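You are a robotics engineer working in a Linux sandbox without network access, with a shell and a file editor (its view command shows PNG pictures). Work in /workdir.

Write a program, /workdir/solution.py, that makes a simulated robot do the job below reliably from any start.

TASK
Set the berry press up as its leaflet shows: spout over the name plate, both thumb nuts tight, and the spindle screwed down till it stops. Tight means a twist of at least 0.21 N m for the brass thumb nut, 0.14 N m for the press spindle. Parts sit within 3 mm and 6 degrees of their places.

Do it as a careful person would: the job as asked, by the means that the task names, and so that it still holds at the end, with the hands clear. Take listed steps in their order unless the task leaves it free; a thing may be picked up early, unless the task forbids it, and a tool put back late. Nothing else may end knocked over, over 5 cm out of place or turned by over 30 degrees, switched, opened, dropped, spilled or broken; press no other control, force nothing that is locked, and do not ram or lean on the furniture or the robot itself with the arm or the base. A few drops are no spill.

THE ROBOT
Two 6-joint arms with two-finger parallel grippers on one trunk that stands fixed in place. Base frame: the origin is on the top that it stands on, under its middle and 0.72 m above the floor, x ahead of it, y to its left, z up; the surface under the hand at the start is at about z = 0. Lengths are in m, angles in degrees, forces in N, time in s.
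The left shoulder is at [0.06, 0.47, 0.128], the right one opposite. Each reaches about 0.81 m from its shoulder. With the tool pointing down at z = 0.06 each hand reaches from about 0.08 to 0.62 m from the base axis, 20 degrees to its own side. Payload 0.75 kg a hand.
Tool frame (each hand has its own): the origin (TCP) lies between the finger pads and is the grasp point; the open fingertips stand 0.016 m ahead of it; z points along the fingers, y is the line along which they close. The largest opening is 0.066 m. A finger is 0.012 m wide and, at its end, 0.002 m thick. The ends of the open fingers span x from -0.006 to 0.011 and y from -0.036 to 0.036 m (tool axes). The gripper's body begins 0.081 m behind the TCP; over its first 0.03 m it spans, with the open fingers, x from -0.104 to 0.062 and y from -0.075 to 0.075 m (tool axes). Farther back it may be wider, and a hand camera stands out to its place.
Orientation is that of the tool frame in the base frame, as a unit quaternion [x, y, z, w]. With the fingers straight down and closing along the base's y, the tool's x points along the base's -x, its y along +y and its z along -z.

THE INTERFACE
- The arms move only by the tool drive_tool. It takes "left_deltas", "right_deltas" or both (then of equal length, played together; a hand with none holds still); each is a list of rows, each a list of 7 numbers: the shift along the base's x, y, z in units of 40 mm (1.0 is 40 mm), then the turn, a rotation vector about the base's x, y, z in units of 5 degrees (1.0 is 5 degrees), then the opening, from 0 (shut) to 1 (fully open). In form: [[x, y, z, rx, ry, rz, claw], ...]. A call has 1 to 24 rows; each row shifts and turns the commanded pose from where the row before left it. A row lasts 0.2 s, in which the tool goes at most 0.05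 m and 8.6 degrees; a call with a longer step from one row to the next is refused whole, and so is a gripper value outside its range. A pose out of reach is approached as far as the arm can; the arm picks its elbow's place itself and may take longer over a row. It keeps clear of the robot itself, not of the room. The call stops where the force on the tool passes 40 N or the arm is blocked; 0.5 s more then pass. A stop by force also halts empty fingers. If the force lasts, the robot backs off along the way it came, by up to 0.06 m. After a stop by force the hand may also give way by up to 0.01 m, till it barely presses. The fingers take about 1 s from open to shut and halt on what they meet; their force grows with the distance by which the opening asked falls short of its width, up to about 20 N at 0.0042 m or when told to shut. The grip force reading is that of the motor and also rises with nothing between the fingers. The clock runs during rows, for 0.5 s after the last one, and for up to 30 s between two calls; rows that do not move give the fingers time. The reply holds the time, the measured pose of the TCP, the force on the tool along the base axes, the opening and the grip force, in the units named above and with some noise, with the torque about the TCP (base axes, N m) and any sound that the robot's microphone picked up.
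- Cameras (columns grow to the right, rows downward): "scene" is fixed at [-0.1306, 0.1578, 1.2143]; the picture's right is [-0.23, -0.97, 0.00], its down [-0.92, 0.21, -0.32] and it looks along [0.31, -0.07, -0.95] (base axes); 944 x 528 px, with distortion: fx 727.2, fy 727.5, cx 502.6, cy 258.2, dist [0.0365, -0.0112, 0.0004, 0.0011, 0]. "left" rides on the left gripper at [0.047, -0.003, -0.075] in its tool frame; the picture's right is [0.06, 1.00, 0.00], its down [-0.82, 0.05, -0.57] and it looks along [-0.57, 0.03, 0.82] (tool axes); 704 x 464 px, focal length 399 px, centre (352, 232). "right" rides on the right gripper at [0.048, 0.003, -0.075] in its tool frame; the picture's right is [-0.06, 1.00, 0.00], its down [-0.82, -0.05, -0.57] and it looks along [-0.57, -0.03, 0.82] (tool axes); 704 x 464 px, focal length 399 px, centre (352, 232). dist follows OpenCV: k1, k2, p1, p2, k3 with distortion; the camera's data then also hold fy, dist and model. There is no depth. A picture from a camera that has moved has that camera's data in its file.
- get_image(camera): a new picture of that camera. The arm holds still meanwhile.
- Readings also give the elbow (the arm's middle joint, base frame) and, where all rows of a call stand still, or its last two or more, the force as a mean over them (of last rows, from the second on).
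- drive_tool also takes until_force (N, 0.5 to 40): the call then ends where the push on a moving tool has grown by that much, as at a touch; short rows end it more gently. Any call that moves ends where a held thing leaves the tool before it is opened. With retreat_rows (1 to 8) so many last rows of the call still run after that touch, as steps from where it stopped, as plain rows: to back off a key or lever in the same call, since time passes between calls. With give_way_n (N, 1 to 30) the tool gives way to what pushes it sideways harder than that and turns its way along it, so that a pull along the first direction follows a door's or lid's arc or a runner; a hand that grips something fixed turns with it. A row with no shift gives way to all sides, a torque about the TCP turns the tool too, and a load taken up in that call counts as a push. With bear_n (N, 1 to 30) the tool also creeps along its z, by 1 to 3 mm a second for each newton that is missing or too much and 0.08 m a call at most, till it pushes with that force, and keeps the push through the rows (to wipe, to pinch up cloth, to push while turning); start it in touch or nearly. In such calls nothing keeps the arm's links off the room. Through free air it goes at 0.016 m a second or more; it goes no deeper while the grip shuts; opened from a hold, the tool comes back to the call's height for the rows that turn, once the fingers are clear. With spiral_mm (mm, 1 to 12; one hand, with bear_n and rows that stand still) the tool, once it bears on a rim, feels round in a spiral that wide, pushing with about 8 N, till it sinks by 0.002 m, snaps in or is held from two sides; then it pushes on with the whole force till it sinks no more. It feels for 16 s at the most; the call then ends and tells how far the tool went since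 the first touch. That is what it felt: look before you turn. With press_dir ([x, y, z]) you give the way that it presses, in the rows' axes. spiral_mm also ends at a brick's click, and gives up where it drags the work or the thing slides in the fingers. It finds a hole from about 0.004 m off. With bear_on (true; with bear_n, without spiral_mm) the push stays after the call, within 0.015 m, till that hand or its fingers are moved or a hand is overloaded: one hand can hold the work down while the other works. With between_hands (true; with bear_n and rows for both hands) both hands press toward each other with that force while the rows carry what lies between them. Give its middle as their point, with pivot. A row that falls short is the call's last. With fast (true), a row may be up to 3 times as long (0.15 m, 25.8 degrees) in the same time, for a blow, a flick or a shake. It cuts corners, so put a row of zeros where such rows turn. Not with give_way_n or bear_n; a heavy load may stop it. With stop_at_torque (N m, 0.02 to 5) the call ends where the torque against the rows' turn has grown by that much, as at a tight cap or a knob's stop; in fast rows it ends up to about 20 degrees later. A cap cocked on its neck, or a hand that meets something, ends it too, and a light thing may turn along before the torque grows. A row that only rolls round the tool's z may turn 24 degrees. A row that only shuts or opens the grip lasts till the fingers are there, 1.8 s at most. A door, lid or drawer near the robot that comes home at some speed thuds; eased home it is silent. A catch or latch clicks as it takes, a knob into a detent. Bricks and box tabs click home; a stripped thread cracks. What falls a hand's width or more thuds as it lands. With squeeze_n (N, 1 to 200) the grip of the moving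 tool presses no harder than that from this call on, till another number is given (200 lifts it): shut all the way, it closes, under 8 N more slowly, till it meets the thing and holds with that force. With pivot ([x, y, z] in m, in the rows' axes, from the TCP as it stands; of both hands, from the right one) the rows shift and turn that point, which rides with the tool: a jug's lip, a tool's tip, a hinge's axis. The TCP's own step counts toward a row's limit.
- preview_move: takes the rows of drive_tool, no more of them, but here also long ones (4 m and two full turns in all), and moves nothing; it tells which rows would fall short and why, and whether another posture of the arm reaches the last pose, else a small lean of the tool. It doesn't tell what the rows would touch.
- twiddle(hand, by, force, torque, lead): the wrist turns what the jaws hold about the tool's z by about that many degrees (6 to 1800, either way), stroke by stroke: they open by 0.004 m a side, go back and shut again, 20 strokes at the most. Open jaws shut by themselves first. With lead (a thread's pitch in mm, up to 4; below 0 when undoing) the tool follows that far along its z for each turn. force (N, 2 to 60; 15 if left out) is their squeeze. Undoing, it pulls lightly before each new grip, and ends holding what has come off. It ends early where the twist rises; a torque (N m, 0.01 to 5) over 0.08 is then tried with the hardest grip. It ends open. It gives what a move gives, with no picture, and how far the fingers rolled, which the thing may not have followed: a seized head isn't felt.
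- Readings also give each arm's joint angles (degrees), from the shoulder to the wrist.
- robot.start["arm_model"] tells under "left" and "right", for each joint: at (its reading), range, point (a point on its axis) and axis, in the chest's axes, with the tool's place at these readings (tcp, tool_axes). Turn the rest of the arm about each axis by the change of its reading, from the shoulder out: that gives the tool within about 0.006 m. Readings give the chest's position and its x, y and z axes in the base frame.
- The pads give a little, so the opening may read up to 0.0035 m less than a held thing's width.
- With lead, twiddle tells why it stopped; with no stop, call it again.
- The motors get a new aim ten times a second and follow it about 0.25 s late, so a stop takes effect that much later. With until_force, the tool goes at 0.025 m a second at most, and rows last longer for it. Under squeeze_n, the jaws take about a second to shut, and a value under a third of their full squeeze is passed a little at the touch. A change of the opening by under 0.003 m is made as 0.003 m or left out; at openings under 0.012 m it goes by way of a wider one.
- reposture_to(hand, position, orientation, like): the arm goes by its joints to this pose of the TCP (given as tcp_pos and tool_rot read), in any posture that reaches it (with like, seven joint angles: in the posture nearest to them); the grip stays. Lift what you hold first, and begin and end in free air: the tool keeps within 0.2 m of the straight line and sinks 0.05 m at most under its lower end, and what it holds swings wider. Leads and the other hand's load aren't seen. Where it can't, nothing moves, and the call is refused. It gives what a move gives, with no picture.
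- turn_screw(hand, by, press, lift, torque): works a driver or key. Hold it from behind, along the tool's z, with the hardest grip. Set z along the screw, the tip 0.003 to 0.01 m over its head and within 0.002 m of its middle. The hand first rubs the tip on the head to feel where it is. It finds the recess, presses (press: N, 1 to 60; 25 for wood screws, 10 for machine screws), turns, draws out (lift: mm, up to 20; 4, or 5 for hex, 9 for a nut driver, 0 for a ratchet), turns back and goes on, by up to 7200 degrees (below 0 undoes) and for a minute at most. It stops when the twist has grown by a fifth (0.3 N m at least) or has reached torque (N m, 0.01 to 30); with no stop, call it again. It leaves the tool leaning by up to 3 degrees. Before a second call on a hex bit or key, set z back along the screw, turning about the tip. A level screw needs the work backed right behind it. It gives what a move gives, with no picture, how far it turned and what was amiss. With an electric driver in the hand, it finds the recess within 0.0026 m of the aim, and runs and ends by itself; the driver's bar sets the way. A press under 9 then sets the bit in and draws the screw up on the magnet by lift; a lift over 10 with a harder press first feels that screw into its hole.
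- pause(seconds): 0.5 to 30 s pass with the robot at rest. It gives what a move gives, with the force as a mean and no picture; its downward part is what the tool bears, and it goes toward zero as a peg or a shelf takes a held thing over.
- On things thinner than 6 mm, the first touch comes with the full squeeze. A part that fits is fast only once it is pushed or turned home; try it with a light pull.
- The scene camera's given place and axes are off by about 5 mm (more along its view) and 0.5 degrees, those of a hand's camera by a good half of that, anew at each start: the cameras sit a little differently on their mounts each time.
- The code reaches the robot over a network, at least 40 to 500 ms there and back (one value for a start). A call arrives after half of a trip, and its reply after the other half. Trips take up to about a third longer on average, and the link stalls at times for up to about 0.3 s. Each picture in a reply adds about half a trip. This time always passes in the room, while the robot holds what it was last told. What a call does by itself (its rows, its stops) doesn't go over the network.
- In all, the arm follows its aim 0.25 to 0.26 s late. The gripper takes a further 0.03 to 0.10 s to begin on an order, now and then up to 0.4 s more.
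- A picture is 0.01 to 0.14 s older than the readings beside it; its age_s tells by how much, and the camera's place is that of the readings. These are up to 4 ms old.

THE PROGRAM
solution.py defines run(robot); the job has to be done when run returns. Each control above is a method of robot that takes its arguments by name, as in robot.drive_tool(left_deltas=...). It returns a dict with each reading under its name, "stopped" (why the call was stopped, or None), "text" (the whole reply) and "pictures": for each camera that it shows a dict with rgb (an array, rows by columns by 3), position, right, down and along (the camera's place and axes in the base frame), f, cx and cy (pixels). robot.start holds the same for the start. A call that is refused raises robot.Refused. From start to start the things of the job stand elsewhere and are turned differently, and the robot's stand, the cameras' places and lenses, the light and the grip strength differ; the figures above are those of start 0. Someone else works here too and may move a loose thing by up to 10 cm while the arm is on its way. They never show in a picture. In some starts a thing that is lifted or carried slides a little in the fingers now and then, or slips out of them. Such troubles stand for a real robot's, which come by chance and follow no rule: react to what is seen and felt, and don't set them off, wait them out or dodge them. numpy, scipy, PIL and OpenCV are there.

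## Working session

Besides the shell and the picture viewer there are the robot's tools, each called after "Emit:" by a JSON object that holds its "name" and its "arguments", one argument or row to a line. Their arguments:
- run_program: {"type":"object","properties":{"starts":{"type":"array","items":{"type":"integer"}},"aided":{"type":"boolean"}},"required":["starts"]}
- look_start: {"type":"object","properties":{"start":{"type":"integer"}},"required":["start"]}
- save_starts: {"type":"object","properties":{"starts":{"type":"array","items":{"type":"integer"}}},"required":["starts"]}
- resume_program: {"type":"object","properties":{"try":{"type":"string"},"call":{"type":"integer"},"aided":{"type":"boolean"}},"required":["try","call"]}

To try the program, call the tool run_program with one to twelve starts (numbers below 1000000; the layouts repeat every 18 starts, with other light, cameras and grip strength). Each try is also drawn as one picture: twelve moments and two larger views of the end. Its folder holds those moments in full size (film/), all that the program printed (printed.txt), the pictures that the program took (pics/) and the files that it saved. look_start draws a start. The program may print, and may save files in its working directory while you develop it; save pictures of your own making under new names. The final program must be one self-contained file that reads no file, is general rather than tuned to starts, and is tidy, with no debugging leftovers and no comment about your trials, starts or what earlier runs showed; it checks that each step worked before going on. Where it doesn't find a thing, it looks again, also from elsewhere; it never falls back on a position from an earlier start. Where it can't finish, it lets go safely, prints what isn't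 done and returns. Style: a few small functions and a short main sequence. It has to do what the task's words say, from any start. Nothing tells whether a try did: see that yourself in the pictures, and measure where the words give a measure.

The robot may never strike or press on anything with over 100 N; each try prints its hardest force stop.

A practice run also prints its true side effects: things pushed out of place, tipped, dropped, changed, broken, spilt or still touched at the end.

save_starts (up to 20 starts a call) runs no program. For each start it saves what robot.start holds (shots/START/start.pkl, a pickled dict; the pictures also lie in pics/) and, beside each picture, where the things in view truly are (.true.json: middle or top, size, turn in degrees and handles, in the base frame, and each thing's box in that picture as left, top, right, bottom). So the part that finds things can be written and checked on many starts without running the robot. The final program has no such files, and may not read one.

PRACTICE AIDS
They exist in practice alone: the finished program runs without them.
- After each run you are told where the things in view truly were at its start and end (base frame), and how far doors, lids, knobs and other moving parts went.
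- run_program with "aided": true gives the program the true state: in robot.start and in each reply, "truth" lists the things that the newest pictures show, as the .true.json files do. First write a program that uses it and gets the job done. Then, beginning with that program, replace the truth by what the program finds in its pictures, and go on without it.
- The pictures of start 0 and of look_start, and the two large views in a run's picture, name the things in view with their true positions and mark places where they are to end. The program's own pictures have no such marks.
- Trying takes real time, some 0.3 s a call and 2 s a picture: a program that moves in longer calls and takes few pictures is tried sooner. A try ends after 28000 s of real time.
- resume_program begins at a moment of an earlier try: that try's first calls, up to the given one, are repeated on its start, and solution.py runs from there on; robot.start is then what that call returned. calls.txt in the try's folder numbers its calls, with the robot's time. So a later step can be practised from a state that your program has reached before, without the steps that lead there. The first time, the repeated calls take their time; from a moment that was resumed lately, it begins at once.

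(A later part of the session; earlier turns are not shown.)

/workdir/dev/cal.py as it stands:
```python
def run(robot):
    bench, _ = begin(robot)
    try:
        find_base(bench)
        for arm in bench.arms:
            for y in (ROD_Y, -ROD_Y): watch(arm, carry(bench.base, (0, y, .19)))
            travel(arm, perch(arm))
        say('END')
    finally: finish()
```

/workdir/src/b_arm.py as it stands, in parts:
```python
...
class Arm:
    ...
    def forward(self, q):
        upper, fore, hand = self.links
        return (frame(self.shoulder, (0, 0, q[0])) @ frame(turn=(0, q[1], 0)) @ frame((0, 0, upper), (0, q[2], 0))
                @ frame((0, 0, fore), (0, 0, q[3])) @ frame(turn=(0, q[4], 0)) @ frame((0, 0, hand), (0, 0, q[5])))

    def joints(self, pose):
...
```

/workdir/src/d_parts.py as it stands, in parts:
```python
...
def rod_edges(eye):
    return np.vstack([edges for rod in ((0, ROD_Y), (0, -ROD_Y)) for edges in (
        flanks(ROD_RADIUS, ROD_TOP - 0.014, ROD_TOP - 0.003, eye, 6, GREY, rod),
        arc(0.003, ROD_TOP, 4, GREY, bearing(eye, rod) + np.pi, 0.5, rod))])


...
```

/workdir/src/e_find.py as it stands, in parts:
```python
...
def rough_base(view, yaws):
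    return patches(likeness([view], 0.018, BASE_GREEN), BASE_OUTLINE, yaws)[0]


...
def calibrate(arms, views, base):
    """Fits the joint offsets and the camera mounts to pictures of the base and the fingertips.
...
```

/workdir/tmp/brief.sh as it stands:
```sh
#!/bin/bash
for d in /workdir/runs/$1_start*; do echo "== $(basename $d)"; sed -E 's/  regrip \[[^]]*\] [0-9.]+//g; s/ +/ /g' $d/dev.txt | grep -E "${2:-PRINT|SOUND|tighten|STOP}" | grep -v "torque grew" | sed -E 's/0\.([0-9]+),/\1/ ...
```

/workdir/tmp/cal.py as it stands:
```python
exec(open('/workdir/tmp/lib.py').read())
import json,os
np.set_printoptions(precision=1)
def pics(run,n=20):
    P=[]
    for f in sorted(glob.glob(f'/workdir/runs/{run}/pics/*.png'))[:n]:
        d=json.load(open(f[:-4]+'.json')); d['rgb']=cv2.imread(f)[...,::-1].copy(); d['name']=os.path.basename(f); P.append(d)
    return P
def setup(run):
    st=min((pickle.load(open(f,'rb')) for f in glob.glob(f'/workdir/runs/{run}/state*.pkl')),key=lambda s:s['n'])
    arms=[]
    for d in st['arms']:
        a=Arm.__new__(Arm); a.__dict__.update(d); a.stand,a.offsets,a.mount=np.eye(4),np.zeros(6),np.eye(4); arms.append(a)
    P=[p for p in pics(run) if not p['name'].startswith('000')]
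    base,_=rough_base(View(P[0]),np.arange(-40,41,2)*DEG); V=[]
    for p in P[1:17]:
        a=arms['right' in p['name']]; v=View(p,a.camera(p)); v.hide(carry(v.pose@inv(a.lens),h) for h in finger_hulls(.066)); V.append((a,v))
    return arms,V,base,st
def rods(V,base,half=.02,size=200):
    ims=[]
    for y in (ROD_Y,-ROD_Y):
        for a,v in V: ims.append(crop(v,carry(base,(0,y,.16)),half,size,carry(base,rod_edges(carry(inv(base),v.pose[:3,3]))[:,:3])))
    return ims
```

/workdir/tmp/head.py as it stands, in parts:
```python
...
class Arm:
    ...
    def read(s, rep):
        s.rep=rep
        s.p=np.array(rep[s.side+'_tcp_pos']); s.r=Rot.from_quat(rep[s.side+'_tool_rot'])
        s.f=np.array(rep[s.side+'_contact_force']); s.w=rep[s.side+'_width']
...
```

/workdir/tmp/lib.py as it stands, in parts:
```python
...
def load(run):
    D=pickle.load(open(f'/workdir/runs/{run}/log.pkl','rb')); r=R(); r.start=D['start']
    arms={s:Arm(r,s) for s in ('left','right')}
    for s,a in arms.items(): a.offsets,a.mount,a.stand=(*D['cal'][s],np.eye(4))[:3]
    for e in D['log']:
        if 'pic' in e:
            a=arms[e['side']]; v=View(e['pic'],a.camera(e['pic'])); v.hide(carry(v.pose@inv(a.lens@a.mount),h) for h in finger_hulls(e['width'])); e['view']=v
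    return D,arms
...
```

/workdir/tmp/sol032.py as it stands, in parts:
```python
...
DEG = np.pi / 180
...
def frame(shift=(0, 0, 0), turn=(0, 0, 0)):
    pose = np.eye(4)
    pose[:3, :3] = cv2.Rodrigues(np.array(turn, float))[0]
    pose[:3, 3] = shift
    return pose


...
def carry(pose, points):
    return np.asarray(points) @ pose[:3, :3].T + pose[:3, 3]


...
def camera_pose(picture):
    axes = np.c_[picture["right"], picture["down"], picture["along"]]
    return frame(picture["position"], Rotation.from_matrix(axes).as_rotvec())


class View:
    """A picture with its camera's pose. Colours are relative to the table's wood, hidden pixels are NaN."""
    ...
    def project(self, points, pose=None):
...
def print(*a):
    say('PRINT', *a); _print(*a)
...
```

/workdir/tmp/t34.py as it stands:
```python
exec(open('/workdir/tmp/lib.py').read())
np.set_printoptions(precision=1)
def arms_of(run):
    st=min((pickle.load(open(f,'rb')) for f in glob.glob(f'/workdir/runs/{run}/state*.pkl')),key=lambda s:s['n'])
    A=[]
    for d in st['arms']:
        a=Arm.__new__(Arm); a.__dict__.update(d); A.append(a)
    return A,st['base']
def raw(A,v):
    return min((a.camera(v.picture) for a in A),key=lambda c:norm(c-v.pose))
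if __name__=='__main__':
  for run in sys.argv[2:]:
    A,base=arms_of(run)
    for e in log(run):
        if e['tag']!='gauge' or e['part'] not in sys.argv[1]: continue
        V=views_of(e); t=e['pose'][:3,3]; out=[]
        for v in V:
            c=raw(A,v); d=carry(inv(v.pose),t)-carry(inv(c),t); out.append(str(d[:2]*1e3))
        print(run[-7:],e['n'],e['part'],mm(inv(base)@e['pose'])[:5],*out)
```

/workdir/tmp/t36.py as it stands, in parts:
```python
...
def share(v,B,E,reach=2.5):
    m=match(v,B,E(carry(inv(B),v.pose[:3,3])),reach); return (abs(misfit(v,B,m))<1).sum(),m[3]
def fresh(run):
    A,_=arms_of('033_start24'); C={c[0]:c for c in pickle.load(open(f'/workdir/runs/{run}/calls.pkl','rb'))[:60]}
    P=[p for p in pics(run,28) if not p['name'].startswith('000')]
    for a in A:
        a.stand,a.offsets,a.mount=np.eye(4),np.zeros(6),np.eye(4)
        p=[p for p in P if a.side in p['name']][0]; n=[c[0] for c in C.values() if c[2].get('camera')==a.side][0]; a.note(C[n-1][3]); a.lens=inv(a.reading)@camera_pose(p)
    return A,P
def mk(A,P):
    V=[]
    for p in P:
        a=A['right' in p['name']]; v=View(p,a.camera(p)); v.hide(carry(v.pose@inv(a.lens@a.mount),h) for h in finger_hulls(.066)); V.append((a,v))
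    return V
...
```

View /workdir/tmp/m.png

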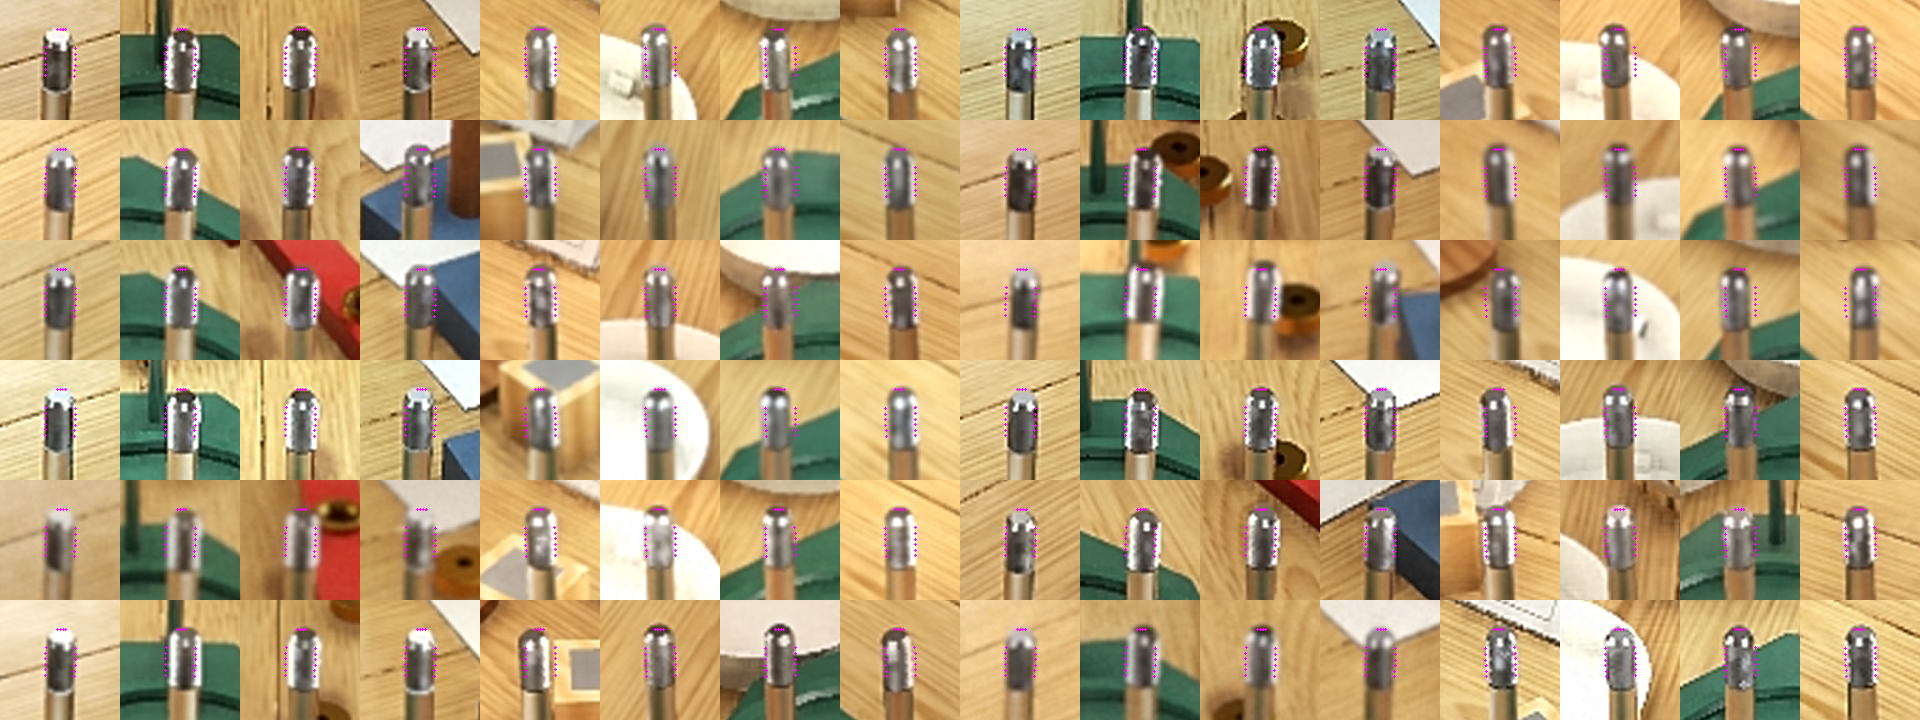

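```bash
cd /workdir && cat > tmp/t37.py <<'E'
import sys; argv=sys.argv; sys.argv=argv[:1]
exec(open('/workdir/tmp/t36.py').read())
rng=np.random.default_rng(int(argv[1]))
def quality(A,V,B):
    out=[]
    for a in A:
        for E in (slab_edges,lambda e:rod_edges(e)[:16],lambda e:rod_edges(e)[16:]):
            r=np.array([share(v,B,E) for t,v in V if t is a]); out.append(int(100*r[:,0].sum()/r[:,1].sum()))
    return out
def tops(V,B): return np.array([v.project(carry(B,[(0,.088,.16),(0,-.088,.16)])) for _,v in V])
for run in argv[2:]:
    if run in('033_start24','033_start25'):
        A,B=arms_of(run); P=fresh(run)[1]; print('BAD',quality(A,mk(A,P[1:17]),B))
    A,P=fresh(run); b0,_=rough_base(View(P[0]),np.arange(-40,41,2)*DEG)
    B=calibrate(A,mk(A,P[1:17]),b0); V=mk(A,P[1:17]); ref=tops(V,B); q=quality(A,V,B); ok=((ref>0)&(ref<(704,464))).all(-1)
    A,P=fresh(run); d=rng.normal(size=(2,6))*np.array([.5,.4,.4,2,1.5,2])*DEG
    for p in P[1:17]:
        k='right' in p['name']; a=A[k]; c=a.forward(a.joints(camera_pose(p)@inv(a.lens))+d[int(k)])@a.lens
        p['position'],p['right'],p['down'],p['along']=c[:3,3],c[:3,0],c[:3,1],c[:3,2]
    B=calibrate(A,mk(A,P[1:17]),b0@frame((*rng.normal(size=2)*.008,0),(0,0,rng.normal()*.03)))
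    if B is None: print(run,q,'REJECTED'); continue
    V=mk(A,P[1:17]); print(run,q,quality(A,V,B),'max px',abs(tops(V,B)-ref)[ok].max().round(1),*[(a.offsets/DEG)[3:] for a in A],flush=True)
E
(OMP_NUM_THREADS=1 python3 tmp/t37.py 1 $(cd runs; ls -d 034_*) > tmp/a.txt 2>&1 &  OMP_NUM_THREADS=1 python3 tmp/t37.py 2 $(cd runs; ls -d 033_* 032_*) > tmp/b.txt 2>&1; wait); cat tmp/a.txt tmp/b.txt | sed -E 's/ +/ /g'
```

```text
034_start100 [78, 61, 63, 80, 48, 58] [78, 60, 63, 80, 50, 59] max px 0.0 [0.9 0.6 0.3] [ 3.2 -1.7 -2.1]
034_start101 [83, 71, 81, 74, 47, 46] [83, 71, 81, 73, 47, 46] max px 0.0 [ 0.2 -0.1 -3.3] [ 6.3 4.2 -1.2]
034_start102 [76, 65, 53, 76, 46, 53] [76, 65, 53, 76, 46, 53] max px 0.0 [-4.9 -1.5 -0.2] [1.1 1.1 5.5]
034_start103 [72, 48, 51, 71, 51, 49] [72, 48, 51, 71, 51, 50] max px 0.0 [-2.9 -2.5 -2.6] [-3.5 1.4 -0.7]
034_start104 [77, 55, 56, 75, 63, 46] [77, 55, 56, 75, 63, 46] max px 0.0 [ 1.5 -0.4 2.3] [ 1.4 -0.6 2.9]
034_start105 [70, 42, 41, 81, 41, 48] [70, 42, 41, 81, 41, 48] max px 0.0 [-2.8 -1. -1.5] [-2.3 0.6 4.3]
034_start106 [82, 54, 64, 83, 47, 64] [82, 54, 66, 83, 47, 64] max px 0.0 [ 0.3 -2.4 7. ] [-2.1 3. -0.5]
034_start107 [82, 53, 45, 77, 55, 60] [82, 53, 45, 77, 55, 60] max px 0.0 [-1.1 1.4 2.3] [-3.3 -1.7 0.7]
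034_start108 [72, 54, 28, 79, 44, 53] [73, 53, 28, 79, 43, 53] max px 0.1 [-0.9 -4.7 6.5] [-1. 3.7 -0.8]
034_start109 [79, 65, 73, 83, 67, 57] [79, 65, 73, 83, 67, 57] max px 0.0 [1.3 3.5 0.3] [ 0.5 0.3 -0.4]
034_start110 [67, 55, 44, 82, 30, 59] [68, 56, 42, 82, 31, 59] max px 0.0 [ 1.9 -1.6 -7.6] [3.4 0.4 0.6]
034_start111 [71, 50, 40, 85, 40, 68] [71, 49, 40, 85, 45, 68] max px 0.0 [-1.7 1.6 0.6] [ 5.2 -0.1 0.7]
032_start1 [84, 67, 67, 81, 68, 50] [85, 68, 68, 81, 68, 50] max px 0.0 [ 6.2 -0.9 -4.1] [ 2.6 -1.7 -0.2]
032_start12 [75, 58, 52, 82, 60, 63] [75, 58, 52, 82, 60, 64] max px 0.0 [-1.1 1.1 -0.7] [ 3.4 -1.8 0.2]
032_start3 [68, 62, 60, 80, 41, 53] [68, 60, 55, 80, 41, 53] max px 0.2 [-4.4 1.2 -0.1] [ 2.7 0.6 -4.1]
032_start8 [77, 67, 57, 80, 59, 64] [77, 67, 57, 80, 61, 63] max px 0.0 [ 1.2 -0.2 3.5] [-0.3 -1.6 -1. ]
033_start20 [65, 56, 54, 80, 50, 39] [65, 56, 54, 80, 50, 39] max px 0.0 [ 0.2 -3.4 -2. ] [ 3.2 -0.6 0.3]
033_start22 [75, 58, 41, 76, 47, 53] [75, 58, 41, 76, 47, 53] max px 0.1 [3.5 0.6 0.8] [-0.6 0.9 3.1]
033_start23 [79, 60, 67, 82, 52, 81] [79, 60, 67, 83, 52, 81] max px 0.0 [0.4 1.3 3.1] [0.5 3.3 0.8]
BAD [50, 33, 26, 82, 55, 64]
033_start24 [78, 55, 60, 82, 50, 63] [79, 54, 59, 82, 50, 63] max px 0.1 [-5.6 2.3 -2.3] [-3. -0.4 2.2]
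BAD [65, 29, 14, 80, 56, 52]
033_start25 [74, 54, 34, 80, 55, 39] [74, 53, 34, 80, 56, 39] max px 0.1 [ 4.6 -0.6 5.4] [ 4.1 0.4 -1.4]
033_start32 [72, 60, 59, 82, 56, 44] [72, 61, 59, 81, 58, 44] max px 0.0 [-1.6 1.5 2.9] [5. 0.1 4.3]
```

```bash
cd /workdir && ls runs/033_start22 runs/033_start22/film; cat runs/033_start22/printed.txt; tmp/brief.sh 033 "PLACED (pan|drum|plate|block)" 90; tmp/brief.sh 032 "PLACED (pan|drum|plate|block)" 140
```

```text
runs/033_start22:
calls.pkl
calls.txt
dev.txt
film
film.png
log00.pkl
log01.pkl
log02.pkl
log03.pkl
log04.pkl
log05.pkl
pics
printed.txt
solution.py
state1026.pkl
state1081.pkl
state1199.pkl
state156.pkl
state220.pkl
state344.pkl
state39.pkl
state428.pkl
state497.pkl
state567.pkl
state631.pkl
state684.pkl
state904.pkl
state960.pkl

runs/033_start22/film:
00_0s.png
01_45s.png
02_102s.png
03_164s.png
04_261s.png
05_404s.png
06_621s.png
07_770s.png
08_948s.png
09_1174s.png
10_1522s.png
11_1860s.png
Trying again: the pan slipped out of the fingers.
Trying again: the pan slipped out of the fingers.
== 033_start20
[99 162s] PLACED pan [-0.5 -0. 21.8 0.4 -0.2 -0.4] []
[167 259s] PLACED drum [ 0.1 -1.3 26.5 0.2 -0.5 -157.4] []
[289 419s] PLACED plate [ 0.6 -1.2 78.9 -0.2 -0.6 -44.8] []
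[377 545s] PLACED block [ 0.4 -1. 89.3 0.1 -0.3 0.1] []
== 033_start22
[156 252s] PLACED pan [ 0.8 -0.7 23. 0.7 -0.6 0.1] []
[220 344s] PLACED drum [ -0.6 1. 25.7 0.1 -0.5 -162.1] []
[344 502s] PLACED plate [ 0.2 0. 79.4 -1.1 -0.2 -0.6] []
[428 612s] PLACED block [ 0.9 1. 89.2 1.1 -0.1 0.4] []
== 033_start23
[97 178s] PLACED pan [ 0.4 0.7 21.7 0.3 -0.5 -0. ] []
[165 288s] PLACED drum [ -1.4 -0.7 25.7 0. -0.5 -160.3] []
[249 415s] PLACED plate [ -1.5 0.2 79.1 0.4 -1.1 -45.2] []
[315 520s] PLACED block [-1. 0.3 89. 1.2 -0.4 0.4] []
== 033_start24
[96 151s] PLACED pan [-1.6 0.5 22.1 0.5 -0.7 0.1] []
[177 256s] PLACED drum [ 0.4 1. 26.4 1.1 -0.7 -145.4] []
[264 370s] PLACED plate [ 0.1 -0.2 78.6 1.5 -1.1 -45.9] []
[373 510s] PLACED block [ 1. 1.1 89.1 1.3 -1.3 0.2] []
== 033_start25
[96 152s] PLACED pan [ 0.3 -0.3 21.4 0.2 -0.6 -0.4] []
[163 244s] PLACED drum [ 0.2 1. 26.6 -0.4 0.1 3.5] []
[316 425s] PLACED plate [ -0.4 -0.8 77.6 1.2 -0.9 -45. ] []
[471 613s] PLACED block [ 0.4 -0.5 88.3 0.3 -0.8 -90.2] []
== 033_start32
[95 163s] PLACED pan [ 0.7 0. 22.2 0.1 -0.8 -0.6] []
[160 260s] PLACED drum [ 1.3 0.9 26.2 -0.1 -0.1 6.6] []
[347 500s] PLACED plate [ 1.1 -0.8 78.8 1.3 -0.1 -44.8] []
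[413 595s] PLACED block [ 0.4 -0.4 89.3 0.8 -0.6 0.2] []
== 032_start1
[111 207s] PLACED pan [-0.6 0.2 21.8 0.2 0.3 0.7] [([25 012 0.037], -84.0, 0)]
[182 326s] PLACED drum [ 0.7 -0.2 26.2 -0. 0.1 0.5] [([267 014 0.066], -128.0, 0)]
[257 448s] PLACED plate [ 0.9 -0.1 78.9 -0.2 -0.7 -45. ] [([267 014 0.096], -124.0, 0)]
[322 559s] PLACED block [ 1.2 0.1 89.3 0.8 0.1 -0. ] [([267 014 0.11], -83.0, 0)]
== 032_start12
[128 183s] PLACED pan [-1.4 0.4 22.3 -0. -0.7 -0.3] [([235 01 0.037], -89.0, 0)]
[213 296s] PLACED drum [-0.2 -0.8 26. -0. 0.1 1. ] [([252 009 0.066], -133.0, 0)]
[308 410s] PLACED plate [ -0.2 -0.3 78.5 0.8 -0.6 -45.1] [([252 01 0.096], -88.0, 0)]
[376 498s] PLACED block [-0.3 1.4 88.8 0.9 -0.4 0.7] [([252 011 0.11], 2.0, 0)]
== 032_start3
[128 222s] PLACED pan [-0.2 1.7 21.7 0.2 -0.3 0.2] [([219 003 0.037], -93.0, 0)]
[189 325s] PLACED drum [ 0.6 -0.1 26. -0.1 0.1 -2.4] [([235 0 0.066], -162.0, 0)]
[255 431s] PLACED plate [ 0.5 -0.3 78.6 1.5 -1.1 -45.4] [([235 001 0.096], -110 0)]
[349 578s] PLACED block [ 0.4 0.8 89.3 0.5 -0.7 -0.3] [([235 001 0.11], -3.0, 0)]
== 032_start8
[194 304s] PLACED pan [-0.2 -0.5 22.2 0.2 -0.1 0.4] [([234 -014 0.037], -97.0, 0)]
[261 405s] PLACED drum [ 0.1 -0.7 26.5 -0. -0.6 -157.8] [([25 -015 0.066], -164.0, 0)]
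[337 514s] PLACED plate [ 0.2 -0.2 78.5 1.3 -0.8 -45. ] [([25 -015 0.096], -117.0, 0)]
[408 625s] PLACED block [-0.2 0.8 89.3 1. -0.2 0.4] [([25 -015 0.11], 84.0, 0)]
```

```bash
cd /workdir && sed -E 's/  regrip \[[^]]*\] [0-9.]+//g; s/ +/ /g' runs/033_start22/dev.txt | cut -c1-220 | sed -n '2,62p'; grep -o "tighten.*" runs/033_start22/dev.txt
```

```text
[48 83s] survey pan:(151 196 0.70 0.97),(537 276 0.37 0.54) drum:(305 401 0.86 0.79) plate:(429 288 0.87 0.90) block:(329 161 0.51 0.93),(-121 40 0.73 0.68),(527 506 0.49 0.56)
[51 93s] close [ 0.8 0.7 -1.9 0. 0.1 0.3] 0.9
[51 93s] plan pan 1.53 tilt 28 yaws -36 -53
[54 98s] pre-grasp [ 0.9 -0.6 -1.6 0.1 0. 0.3] 0.87
[58 103s] gripped 0.0031
[62 109s] STOP drive_tool stopped in row 9 (left hand): the held thing left the tool; the commanded pose is now the measured one
[62 109s] PRINT Trying again: the pan slipped out of the fingers.
[78 130s] survey pan:(106 106 0.67 0.94) drum:(304 400 0.87 0.79) plate:(430 288 0.82 0.91) block:(330 160 0.80 0.94),(463 189 0.41 0.54),(536 516 0.51 0.48)
[81 140s] close [ 0.1 0.3 -2.8 -0.1 -0. -0.1] 0.92
[81 140s] plan pan 1.78 tilt 37 yaws -80 -53
[84 145s] pre-grasp [ 1.2 -0.5 -1.5 0.1 -0.2 0.4] 0.87
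[88 150s] gripped 0.0028
[92 156s] STOP drive_tool stopped in row 8 (left hand): the held thing left the tool; the commanded pose is now the measured one
[92 156s] SOUND ['heard: thud']
[92 156s] PRINT Trying again: the pan slipped out of the fingers.
[108 176s] survey pan:(53 104 0.66 0.94),(530 275 0.37 0.54) drum:(305 400 0.86 0.79) plate:(429 288 0.88 0.89) block:(330 159 0.56 0.93),(-122 41 0.71 0.68),(523 507 0.48 0.56)
[111 187s] close [ 0. 1. -2.1 -0.1 -0. 0.2] 0.89
[111 187s] plan pan 1.52 tilt 19 yaws -122 -91
[114 191s] pre-grasp [ 0.5 -0.6 -0.6 -0.1 0.3 0. ] 0.8
[118 197s] gripped 0.0025
[128 212s] gauge pan moved [ 2.6 0.4 -5.5 0.8 -3.9 0.8] at [ -2.1 -0.3 187.7 0.5 -3.8 0.5] 0.87
[136 223s] gauge pan moved [-0.5 -0.4 0.6 -0.1 -0.1 -0.3] at [-2.1 -0.3 48.9 -0.3 -0.1 -0.3] 0.91
[142 229s] lower (-2.2 -0.4 20.8) (0.6 -0.5 15.4) (0.1 -0.8 10.4) (-0.7 0.2 7.1) (1.1 -1.2 1.9)
[153 242s] gauge pan moved [ 0.8 -0.7 1. 0.7 -0.6 0.1] at [ 0.8 -0.7 23. 0.7 -0.6 0.1] 0.94
[156 252s] PLACED pan [ 0.8 -0.7 23. 0.7 -0.6 0.1] []
[165 264s] survey drum:(304 401 0.86 0.79) plate:(429 288 0.88 0.91) block:(329 161 0.54 0.95),(-122 36 0.67 0.69),(162 17 0.59 0.54)
[168 270s] close [ 0.4 0.5 0.4 -0.1 -0. -0.1] 0.76
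[168 270s] plan drum 0.1 tilt 15 yaws -13 -79
[171 274s] pre-grasp [-0.9 0.3 -0.3 -0. -0.2 -0.2] 0.75
[176 280s] gripped 0.0056
[186 297s] gauge drum moved [-0.9 2.9 2. 0.3 1.1 -4.8] at [ -0.5 -4.3 191.5 1.5 0.2 -161.7] 0.72
[193 307s] gauge drum moved [-0.2 0.6 -1.6 0.2 0.1 -0.2] at [ 0.7 -1.2 70.8 0. -0. -162. ] 0.73
[201 316s] lower (0.0 -1.1 30.9) (-0.3 -1.9 24.5) (0.1 0.4 22.2) (-0.3 0.6 18.3) (1.3 0.5 14.3) (-0.2 0.1 7.7) (-0.2 -0.8 1.2)
[206 321s] gauge drum moved [-0.2 0.8 1.7 0.2 0.1 -0.4] at [ -0.2 1.4 29.1 -0.2 0.7 -162. ] 0.74
[217 335s] gauge drum moved [ 0.2 -1.1 -0.6 0.4 -0. -4.6] at [ -0.6 1. 25.7 0.1 -0.5 -162.1] 0.77
[220 344s] PLACED drum [ -0.6 1. 25.7 0.1 -0.5 -162.1] []
[229 356s] survey plate:(429 288 0.88 0.90) block:(329 161 0.52 0.94),(-122 37 0.70 0.68),(336 -60 0.54 0.57)
[232 363s] close [ 0.4 1.1 0.2 -0. 0. 0. ] 0.88
[232 363s] plan plate 0.71 tilt 25 yaws 0 -12
[235 367s] pre-grasp [ 0.4 0.2 0.3 -0.1 0. 0. ] 0.75
[241 375s] gripped 0.0201
[251 391s] gauge plate moved [-0.7 0.3 -1.5 0.2 0.3 0. ] at [ -2.6 -2.6 188.4 0.3 0.6 0.1] 0.7
[258 400s] gauge plate moved [ 1. -0.6 -0.5 0.6 -0.2 -0.2] at [ 1. 0.8 126.3 0.4 -0.4 -0. ] 0.75
[268 410s] lower (0.0 0.1 37.8) (0.0 -0.6 32.1) (-1.0 0.0 26.3) (0.3 0.4 23.9) (0.7 0.3 20.5) (0.9 0.3 16.5) (0.3 -0.1 11.4) (-0.4 -0.2 2.9) (-0.8 0.1 -0.2)
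[273 416s] gauge plate moved [ 5.1 -0.4 7.8 2.3 -7.1 -0.1] at [ 3.1 -0.1 85.9 2.2 -7.2 -0.2] 0.56
[282 426s] lower (0.9 -0.5 5.9) (0.8 -0.5 5.9) (0.6 -0.4 5.6) (0.3 -0.3 5.6)
[287 431s] gauge plate moved [ 0.6 -0.5 4.4 3.2 -5.9 0.3] at [-1.3 3. 88.8 2.4 -6.1 0.6] 0.53
[297 442s] lower (1.3 -2.8 8.6) (1.4 -2.8 8.6) (1.5 -2.9 8.6) (1.7 -3.2 8.5) (1.9 -3.4 8.1)
[308 455s] gauge plate moved [-4.2 1.4 -7.5 -4.3 0.4 -0.5] at [ -5.3 1.5 185.9 -4.3 0.1 -0.5] 0.69
[315 464s] gauge plate moved [ 0.4 -0.4 -0.7 0.2 0. -0.1] at [ 0. -0.3 125. 0.2 0. -0.9] 0.75
[325 474s] lower (-0.4 0.2 36.7) (0.2 -1.1 32.6) (0.2 0.3 27.1) (-1.0 -0.4 21.3) (0.2 0.0 18.5) (0.3 0.1 15.7) (0.3 0.1 9.4) (1.0 -0.2 3.7) (0.7 -0.2 -0.4)
[330 480s] gauge plate moved [-0.7 -0.1 1.3 -1.6 0.2 -0. ] at [-0.3 0.1 79.4 -1.5 0.2 -0.6] 0.67
[341 493s] gauge plate moved [ 0.5 -0.5 0.9 -1.1 -0.2 -0.6] at [ 0.2 0. 79.4 -1.1 -0.2 -0.6] 0.63
[344 502s] PLACED plate [ 0.2 0. 79.4 -1.1 -0.2 -0.6] []
[353 514s] survey block:(330 160 0.54 0.93),(-121 39 0.70 0.69),(333 -54 0.49 0.60)
[356 521s] close [ 1.1 1.1 0.3 -0. 0.1 0.5] 0.9
[356 521s] plan block 0.85 tilt 15 yaws -61 -12
[359 524s] pre-grasp [ 0.6 0.2 -0.7 0.1 -0.2 -0.2] 0.91
[364 531s] gripped 0.0412
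[374 546s] gauge block moved [-1. 0.1 1.4 -0.2 0.7 -0. ] at [ -4.9 0.2 194.7 -0.2 1. -0.3] 0.83
[381 555s] gauge block moved [-0.9 -0.9 -0.2 -0.3 0.1 -0.3] at [ -0.8 -1.7 134.3 -0.1 0.2 -0.2] 0.87
tighten 0.06 [0.02, 0.04, 0.05, 0.05, 0.03, 0.05, 0.04, 0.02, 0.0, 0.02, 0.02, 0.04, 0.06, 0.04, 0.06, 0.04, 0.02, 0.04, 0.04, 0.04] grip 32.9
tighten 0.06 [0.04, 0.03, 0.02, 0.03, 0.06, 0.01, 0.03, 0.03, 0.0, 0.05, 0.02, 0.02, 0.05, 0.05, 0.04, 0.02, 0.0, 0.01, 0.04, 0.03] grip 33.4
tighten 0.11 [0.05, 0.01, 0.05, 0.0, 0.07, 0.03, 0.03, 0.04, 0.01, 0.05, 0.06, 0.06, 0.05, 0.05, 0.09, 0.05, 0.11, 0.1, 0.08, 0.09] grip 32.5
tighten 0.3 [0.02, 0.03, 0.06, 0.09, 0.02, 0.04, 0.06, 0.07, 0.05, 0.09, 0.17, 0.2, 0.17, 0.16, 0.23, 0.26, 0.3, 0.05, 0.05, 0.03] grip 33.3
tighten 0.34 [0.23, 0.29, 0.34] grip 32.6
tighten 0.12 [0.07, 0.06, 0.12, 0.07, 0.08, 0.06, 0.09, 0.06, 0.08, 0.07, 0.09, 0.09, 0.07, 0.09, 0.07, 0.1, 0.1, 0.05, 0.06, 0.07] grip 33.1
tighten 0.49 [0.18, 0.23, 0.28, 0.25, 0.24, 0.29, 0.28, 0.28, 0.49] grip 32.6
```

```bash
cd /workdir && (tmp/brief.sh 031 "PRINT|SOUND|STOP|plan pan" 110; tmp/brief.sh 032 "PRINT|SOUND|STOP|plan pan" 110; tmp/brief.sh 033 "slipped|held thing|plan pan" 110); cat tmp/t25.py; python3 - <<'E'
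import pickle
C=pickle.load(open('/workdir/runs/033_start22/calls.pkl','rb'))
for n,name,kw,r in C:
    if n in (58,59,60,61,62,63,88,89,90,91,92): print(n,name,len(kw.get('left_deltas',[])),r['clock'],r['left_tcp_pos'],r['left_width'],r['left_gripper_force'],r['left_contact_force'])
E
```

```text
== 031_start1
[51 108s] plan pan 1.44 tilt 28 yaws -53 -38
[61 125s] STOP drive_tool stopped in row 2 (left hand): the held thing left the tool; 
[61 125s] PRINT Trying again: the pan slipped out of the fingers.
[81 161s] plan pan 1.43 tilt 19 yaws -95 -83
[351 595s] PRINT Trying again: the plate is not under the hand.
[373 635s] PRINT Trying again: the plate is no longer where it was seen.
[402 691s] PRINT Trying again: the plate is no longer where it was seen.
[412 708s] PRINT Stopped: the plate could not be set.
[412 708s] PRINT Not set: plate, block, column, column, yoke, nut, nut, spindle
[412 708s] PRINT Not tight: nut, nut, spindle
[417 718s] STOP drive_tool stopped in row 7 (left hand): the force on the tool passed its limit at 57 N (the r
== 031_start12
[51 89s] plan pan 1.38 tilt 19 yaws -105 -89
[107 168s] PRINT Trying again: the drum is no longer where it was seen.
[191 281s] PRINT Trying again: the plate is not under the hand.
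[214 313s] PRINT Trying again: the plate is not under the hand.
[237 345s] PRINT Trying again: the plate is not under the hand.
[260 377s] PRINT Trying again: the plate is not under the hand.
[283 410s] PRINT Trying again: the plate is not under the hand.
[306 441s] PRINT Trying again: the plate is not under the hand.
[313 449s] PRINT Stopped: the plate could not be set.
[313 449s] PRINT Not set: plate, block, column, column, yoke, nut, nut, spindle
[313 449s] PRINT Not tight: nut, nut, spindle
== 031_start14
[51 96s] plan pan 1.42 tilt 19 yaws -95 -90
[904 1476s] PRINT Trying again: the spindle is not under the hand.
[906 1479s] STOP drive_tool stopped in row 2 (left hand): the force on the tool passed its limit at 48 N (the 
[906 1479s] PRINT Stopped: the left arm was stopped: stopped in row 2 (left hand): the force on the tool passe
[906 1479s] PRINT Not set: nothing
[906 1479s] PRINT Not tight: spindle
== 031_start3
[53 107s] plan pan 1.57 tilt 28 yaws -34 -47
[311 516s] PRINT Trying again: the plate is not under the hand.
[333 554s] PRINT Trying again: the plate is no longer where it was seen.
[365 611s] PRINT Trying again: the plate is no longer where it was seen.
[388 648s] PRINT Trying again: the plate was not found.
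[391 654s] PRINT Stopped: the plate could not be set.
[391 654s] PRINT Not set: plate, block, column, column, yoke, nut, nut, spindle
[391 654s] PRINT Not tight: nut, nut, spindle
== 032_start1
[51 107s] plan pan 1.44 tilt 28 yaws -53 -38
[862 1637s] PRINT Trying again: the spindle is not between the fingers.
== 032_start12
[51 87s] plan pan 1.38 tilt 19 yaws -105 -89
[140 200s] PRINT Trying again: the drum is no longer where it was seen.
== 032_start3
[51 104s] plan pan 1.54 tilt 28 yaws -30 -47
[957 1717s] PRINT Trying again: the spindle is not between the fingers.
== 032_start8
[51 97s] plan pan 1.48 tilt 28 yaws -81 -51
[122 195s] plan pan 2.79 tilt 28 yaws -89 -96
[130 211s] PRINT Trying again: the pan is not between the fingers.
[143 231s] plan pan 2.67 tilt 19 yaws -75 -81
== 033_start20
[51 92s] plan pan 1.51 tilt 28 yaws -78 -52
== 033_start22
[51 93s] plan pan 1.53 tilt 28 yaws -36 -53
[62 109s] STOP drive_tool stopped in row 9 (left hand): the held thing left the tool; 
[62 109s] PRINT Trying again: the pan slipped out of the fingers.
[81 140s] plan pan 1.78 tilt 37 yaws -80 -53
[92 156s] STOP drive_tool stopped in row 8 (left hand): the held thing left the tool; 
[92 156s] PRINT Trying again: the pan slipped out of the fingers.
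[111 187s] plan pan 1.52 tilt 19 yaws -122 -91
== 033_start23
[51 103s] plan pan 1.52 tilt 28 yaws -75 -47
== 033_start24
[51 88s] plan pan 1.49 tilt 19 yaws -81 -86
[287 401s] STOP drive_tool stopped in row 7 (left hand): the held thing left the tool; 
[287 401s] PRINT Trying again: the block slipped out of the fingers.
== 033_start25
[51 90s] plan pan 1.51 tilt 28 yaws -64 -40
== 033_start32
[51 96s] plan pan 1.44 tilt 19 yaws -95 -90
exec(open('/workdir/tmp/lib.py').read())
np.set_printoptions(precision=1)
run,lo,hi=sys.argv[1],int(sys.argv[2]),int(sys.argv[3])
C=pickle.load(open(f'/workdir/runs/{run}/calls.pkl','rb'))
for n,name,kw,r in C:
    if lo<=n<=hi and name=='drive_tool':
        s=[k.split('_')[0] for k in kw if 'deltas' in k][0]; R=np.array(kw[s+'_deltas'])
        print(n,len(R),'rows',R[:,:3].sum(0)*40,R[:,3:6].sum(0)*5,'->',np.array(r[s+'_tcp_pos'])*1e3,r[s+'_joint angles'],r[s+'_width'],'STOP' if r['stopped'] else '')
58 drive_tool 3 103.4 [0.113, 0.1527, 0.0201] 0.0031 32.9 [0.9, 1.8, 3.0]
59 drive_tool 2 104.4 [0.1125, 0.1531, 0.0276] 0.0031 33.1 [0.8, 0.0, -4.5]
60 drive_tool 2 105.6 [0.1112, 0.1515, 0.0396] 0.0031 33.0 [0.6, 0.2, -3.0]
61 drive_tool 2 106.6 [0.1112, 0.153, 0.0486] 0.0031 32.7 [-0.6, 0.4, -4.0]
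62 drive_tool 9 109.4 [0.1092, 0.1486, 0.216] 0.0 22.6 [0.2, 1.0, 0.0]
63 drive_tool 3 111.0 [0.1091, 0.1486, 0.216] 0.022 0.1 [-0.9, -0.3, 0.2]
88 drive_tool 3 150.3 [0.0468, 0.102, 0.0207] 0.0028 32.9 [0.4, -0.1, 5.2]
89 drive_tool 2 151.3 [0.0456, 0.1022, 0.0279] 0.0028 33.3 [0.4, 0.6, -3.3]
90 drive_tool 2 152.4 [0.0459, 0.1022, 0.0375] 0.0028 33.4 [0.1, -0.4, -5.2]
91 drive_tool 2 153.4 [0.0458, 0.101, 0.0515] 0.0028 33.0 [-0.3, -0.4, -4.7]
92 drive_tool 8 155.5 [0.0379, 0.1012, 0.2173] 0.0 26.1 [0.2, -0.6, -2.2]
```

```bash
cd /workdir && python3 - <<'E'
import pickle
for run,ns in (('033_start22',(62,92)),('031_start1',(59,60,61)),('033_start24',(286,287))):
  C=pickle.load(open(f'/workdir/runs/{run}/calls.pkl','rb'))
  for n,name,kw,r in C:
    if n in ns: print(run,n,[round(x[2]*40) for x in kw['left_deltas']],r['clock'],r['left_tcp_pos'],r['left_width'],r['left_moment'],r['left_joint angles'])
E
tmp/brief.sh 032 "gripped|gauge pan|lower|PRINT|plan pan" 150 | awk '/==/{n=0} {n++; if(n<14) print}' | grep -A13 "start3\|start8"
```

```text
033_start22 62 [0, 19, 23, 28, 30, 28, 23, 19, 0] 109.4 [0.1092, 0.1486, 0.216] 0.0 [0.04, -0.06, 0.05] [95.5, -9.6, 0.0, 106.2, -23.8, 81.6, 63.1]
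033_start22 92 [0, 22, 28, 34, 33, 28, 22, 0] 155.5 [0.0379, 0.1012, 0.2173] 0.0 [-0.1, -0.02, -0.06] [104.0, -16.0, 0.0, 116.0, -25.1, 53.1, 32.0]
031_start1 59 [8, 10] 121.3 [0.0957, 0.1705, 0.03] 0.0037 [-0.04, 0.01, -0.02] [98.5, -1.8, 0.0, 139.2, -40.2, 38.1, 72.0]
031_start1 60 [0, 13] 122.6 [0.0955, 0.1701, 0.0422] 0.0037 [-0.14, 0.08, -0.08] [98.4, -3.9, 0.0, 138.2, -37.7, 40.2, 69.1]
031_start1 61 [0, 13] 124.6 [0.0958, 0.1672, 0.0575] 0.0 [-0.1, 0.08, -0.04] [98.5, -6.1, 0.0, 137.0, -36.4, 42.5, 67.2]
033_start24 286 [0, 12] 399.0 [0.4409, 0.1309, 0.0625] 0.0411 [-0.08, -0.08, 0.02] [43.0, 25.0, 0.0, 88.7, -4.4, 50.7, 9.2]
033_start24 287 [0, 21, 27, 33, 33, 27, 3, 0] 401.4 [0.4456, 0.1316, 0.2123] 0.0 [0.08, 0.12, -0.05] [42.7, 19.6, 0.0, 67.9, -3.9, 76.1, 7.7]
== 032_start3
[51 104s] plan pan 1.54 tilt 28 yaws -30 -47
[61 120s] gripped 0.0024
[71 137s] gauge pan moved [ 5.2 -7.6 -1. -1.6 1.9 -9.4] at [ 4.3 -3.9 190.8 -1. 2.1 -9. ] 0.8
[78 148s] gauge pan moved [-1.3 -0.7 -1.3 -0.3 0.2 -0.2] at [-1.9 -0.9 49.6 -0.2 -0. -0.1] 0.89
[84 157s] lower (-1.7 0.7 16.4) (0.2 0.3 13.4) (0.4 0.5 8.6) (0.7 0.9 5.0) (0.9 1.3 0.0)
[89 163s] gauge pan moved [ 0.2 0.6 0.4 0.1 -0.5 -0.9] at [ 1.2 2. 22.5 0.2 -0.8 -0.4] 0.91
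[95 171s] lower (0.8 0.6 2.7) (-0.6 -2.2 0.3)
[100 177s] gauge pan moved [-0.4 0.1 0.8 -0.4 0.6 1.2] at [-0.9 -1.8 23.1 -0.2 0.6 0.8] 0.87
[106 186s] lower (-0.7 -0.6 1.5)
[111 192s] gauge pan moved [ 0.3 -0.3 -0.5 -0.1 0. -0.5] at [-0.9 -2.7 23.3 -0.8 0.3 -0.5] 0.92
[114 196s] lower (0.3 0.2 1.1)
[125 211s] gauge pan moved [-0.2 1.7 -0.3 0.2 -0.3 0.2] at [-0.2 1.7 21.7 0.2 -0.3 0.2] 0.95
== 032_start8
[51 97s] plan pan 1.48 tilt 28 yaws -81 -51
[58 107s] gripped 0.004
[68 123s] gauge pan moved [ 0.8 -4.3 -1.1 -2.8 2.1 -17.6] at [ 0.3 -5.5 184. -2. 2.5 -17.7] 0.85
[75 134s] gauge pan moved [ 0. -0.1 -2.1 -0.4 -0.4 17.9] at [ 1.4 -0.3 49. -0.5 -0.6 18. ] 0.86
[81 142s] lower (-1.4 0.1 14.6) (0.7 -0.7 12.9) (-0.6 -0.3 8.9) (-0.6 0.5 3.8) (0.1 0.4 0.2)
[86 148s] gauge pan moved [-0.1 1. 1.1 0. 0.7 -6.2] at [-0.8 1. 22.8 0.2 0.7 -6.1] 0.93
[91 154s] lower (1.1 -0.2 0.5)
[96 160s] gauge pan moved [ 0.1 -0.3 0.4 0.4 0.1 7.2] at [ 1.3 -0.7 23. 0.4 -0.2 7. ] 0.92
[100 165s] lower (0.6 0.3 0.4)
[105 171s] gauge pan moved [ 0.2 1. -0.6 0.6 -0.5 -6.7] at [ 1. 1.2 22. 0.3 -0.8 -7. ] 0.92
[109 176s] lower (-0.4 0.8 -0.5)
[120 190s] gauge pan moved [-1.1 0.5 -0. 0.3 0.1 7.6] at [-1.1 0.5 22. 0.3 0.1 7.6] 0.95
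```

```bash
cd /workdir && sed -E 's/ +/ /g' runs/033_start22/dev.txt | sed -E 's/regrip//g; s/; the commanded pose.*//' | awk '/PLACED nut/{f=1} f' | cut -c1-330 | grep -v "survey\|close\|plan\|gripped" | head -52; cat tmp/t20.py
```

```text
[684 980s] PLACED nut [ -0. 88.7 159.9 -0.7 0.7 90. ] []
[689 991s] pre-grasp [ 1. 0. -3.1 0. -0.2 -0.5] 0.87
  [-0.5 -1.3 -0.5] 28.5  [-0.3 -0.6 -1.3] 28.5  [ 0.1 -0.1 -1.9] 28.5  [-0.8 -3.4 -1.9] 28.5[714 1053s] STOP drive_tool stopped in row 3 (left hand): the torque grew by the amount asked
  [ 0. 0.8 -1.4] 28.5[740 1089s] tighten 0.06 [0.02, 0.04, 0.05, 0.05, 0.03, 0.05, 0.04, 0.02, 0.0, 0.02, 0.02, 0.04, 0.06, 0.04, 0.06, 0.04, 0.02, 0.04, 0.04, 0.04] grip 32.9
[751 1104s] gauge nut moved [-0.4 0.5 3.8 -0.8 0.8 19.5] at [ -0.5 89. 155.7 -0.9 0.7 31.3] 0.93
[756 1112s] pre-grasp [ 0.8 -0.5 -2.7 0.1 -0.2 0.2] 0.86
[764 1121s] STOP drive_tool stopped in row 2 (left hand): the torque grew by the amount asked
  [0.5 2.2 0.9] 28.8[789 1156s] tighten 0.06 [0.04, 0.03, 0.02, 0.03, 0.06, 0.01, 0.03, 0.03, 0.0, 0.05, 0.02, 0.02, 0.05, 0.05, 0.04, 0.02, 0.0, 0.01, 0.04, 0.03] grip 33.4
[800 1170s] gauge nut moved [ 0. -0.2 3.8 -0.9 1.1 15.6] at [ -0.5 88.8 155.6 -1. 1. 27.4] 0.93
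[805 1179s] pre-grasp [ 0.7 -0.2 -2.7 0.1 0. -0.5] 0.87
  [-0.3 -0.7 2. ] 28.5[816 1203s] STOP drive_tool stopped in row 6 (left hand): the torque grew by the amount asked
  [-0.1 -1.1 0.1] 29.1[842 1238s] tighten 0.11 [0.05, 0.01, 0.05, 0.0, 0.07, 0.03, 0.03, 0.04, 0.01, 0.05, 0.06, 0.06, 0.05, 0.05, 0.09, 0.05, 0.11, 0.1, 0.08, 0.09] grip 32.5
[853 1253s] gauge nut moved [ 0.1 -0.1 2.3 -2.2 0.3 -2.4] at [ -0.4 88.7 154.1 -2.2 0.1 9.4] 0.92
[858 1260s] pre-grasp [ 0.9 -0.1 -2.8 0.2 -0.2 -1.1] 0.86
  [-0.2 0.2 1.9] 28.5[868 1280s] STOP drive_tool stopped in row 2 (left hand): the torque grew by the amount asked
  [-0.3 0.3 1.9] 28.5[891 1313s] tighten 0.3 [0.02, 0.03, 0.06, 0.09, 0.02, 0.04, 0.06, 0.07, 0.05, 0.09, 0.17, 0.2, 0.17, 0.16, 0.23, 0.26, 0.3, 0.05, 0.05, 0.03] grip 33.3
[902 1328s] gauge nut moved [ 0. -0.7 1.4 -3.2 1.4 8.6] at [ -0.2 88. 153.2 -3.3 1.1 20.4] 0.92
[904 1336s] SCREWED []
[919 1359s] pre-grasp [-0.3 0.4 -0.3 0.1 0.2 -0.3] 0.77
[933 1380s] gauge nut moved [-0.7 0.5 3.3 -0. 1.8 1. ] at [ -1.8 -86.1 196.1 -1.4 1.5 91.1] 0.91
[940 1388s] gauge nut moved [-0.4 -0.8 -0.3 0.3 -0.2 -0.8] at [ 1.2 -88.4 188.4 0.3 0.1 90.3] 0.85
[947 1396s] lower (-0.5 -1.0 18.0) (-0.3 -0.1 12.6) (0.1 0.8 10.0) (-0.8 0.0 5.7) (-0.2 -0.3 2.7) (-0.2 0.3 -0.4)
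[958 1408s] gauge nut moved [-0.1 -0.2 -0.1 -0.6 0.7 0.1] at [ 0.2 -88.1 159.9 -1. 0.1 90.1] 0.85
[960 1416s] PLACED nut [ 0.2 -88.1 159.9 -1. 0.1 90.1] []
[965 1426s] pre-grasp [ 0.5 -0.7 -1.4 0.2 0.3 1.5] 0.85
  [0.3 0.2 1.3] 28.8  [0.8 0.4 0.8] 28.5  [0.5 0.3 0.3] 28.5  [0.4 0.2 0.4] 28.5  [ 1.1 0.8 -0.2] 28.5  [ 1.1 0.4 -0.8] 28.5  [ 0.9 0.5 -1.4] 28.5[1001 1530s] STOP drive_tool stopped in row 24 (right hand): the torque grew by the amount asked
  [ 0.6 0.5 -0.5] 28.5[1012 1545s] tighten 0.34 [0.23, 0.29, 0.34] grip 32.6
[1023 1560s] gauge nut moved [ 0.2 0.7 1. -0.2 -1.9 29.6] at [ 0.3 -87.3 152.9 0. -1.9 41.4] 0.8
[1026 1571s] SCREWED []
[1041 1592s] pre-grasp [-1.5 2.3 2. -0.1 0.3 -0.3] 0.84
[1056 1614s] gauge spindle moved [ 6. 4.9 0.5 3.9 -4.3 1. ] at [ -5.8 7.6 195.7 5.6 -2.2 46. ] 0.77
[1063 1622s] gauge spindle moved [-6.3 -3.6 1.1 -2.7 4.4 -0.4] at [ -1.7 -7.2 182.2 -4. 3.2 45.8] 0.75
[1068 1628s] lower (0.6 -1.3 11.8) (0.7 1.1 7.5) (-0.4 1.0 3.9) (0.1 -0.0 1.5)
[1079 1640s] gauge spindle moved [ 0.5 1.3 0.1 0.8 0.6 -1.7] at [ -0.6 1.2 152.6 0.5 0.8 43.3] 0.7
[1081 1648s] PLACED spindle [ -0.6 1.2 152.6 0.5 0.8 43.3] []
[1086 1658s] pre-grasp [ 2.7 -0.3 -5. 0.1 0. 1.7] 0.74
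[1096 1670s] STOP drive_tool stopped in row 5 (right hand): the torque grew by the amount asked
  [-0.2 1. -0.8] 44.3[1124 1708s] tighten 0.12 [0.07, 0.06, 0.12, 0.07, 0.08, 0.06, 0.09, 0.06, 0.08, 0.07, 0.09, 0.09, 0.07, 0.09, 0.07, 0.1, 0.1, 0.05, 0.06, 0.07] grip 33.1
[1135 1722s] gauge spindle moved [ 0. 2.9 21.7 2.3 0.5 -1.9] at [ -1.2 4. 150.9 2.2 0.7 9.9] 0.62
[1140 1731s] pre-grasp [ 3.3 3. -4.9 0.1 -0. -0.1] 0.8
  [-2. -0.2 1. ] 44.0  [-0.3 0.5 7.3] 42.5  [-1.1 0. 0.2] 44.3  [-0.7 0. 1.5] 44.3[1171 1812s] STOP drive_tool stopped in row 24 (right hand): the torque grew by the amount asked
  [-0.3 0.5 1.4] 46.5[1185 1832s] tighten 0.49 [0.18, 0.23, 0.28, 0.25, 0.24, 0.29, 0.28, 0.28, 0.49] grip 32.6
[1196 1846s] gauge spindle moved [-1.6 -0.5 -0. 1.5 0.1 35.5] at [ -2.6 3.3 129.2 1.5 0.2 47.3] 0.74
[1199 1858s] SCREWED []
[1201 1860s] END
exec(open('/workdir/tmp/lib.py').read())
run,lo,hi=sys.argv[1],int(sys.argv[2]),int(sys.argv[3])
C=pickle.load(open(f'/workdir/runs/{run}/calls.pkl','rb'))
for n,name,kw,r in C:
    if lo<=n<=hi:
        if name=='get_image': print(n,name,kw); continue
        s=[k.split('_')[0] for k in kw if 'deltas' in k] or [kw.get('hand')]
        s=s[0]
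        print(n,name,s,len(kw.get(s+'_deltas',())),np.array(r[s+'_tcp_pos'])*1e3,r[s+'_joint angles'],r[s+'_contact_force'],r[s+'_width'],(r['stopped'] or '')[:60])
```

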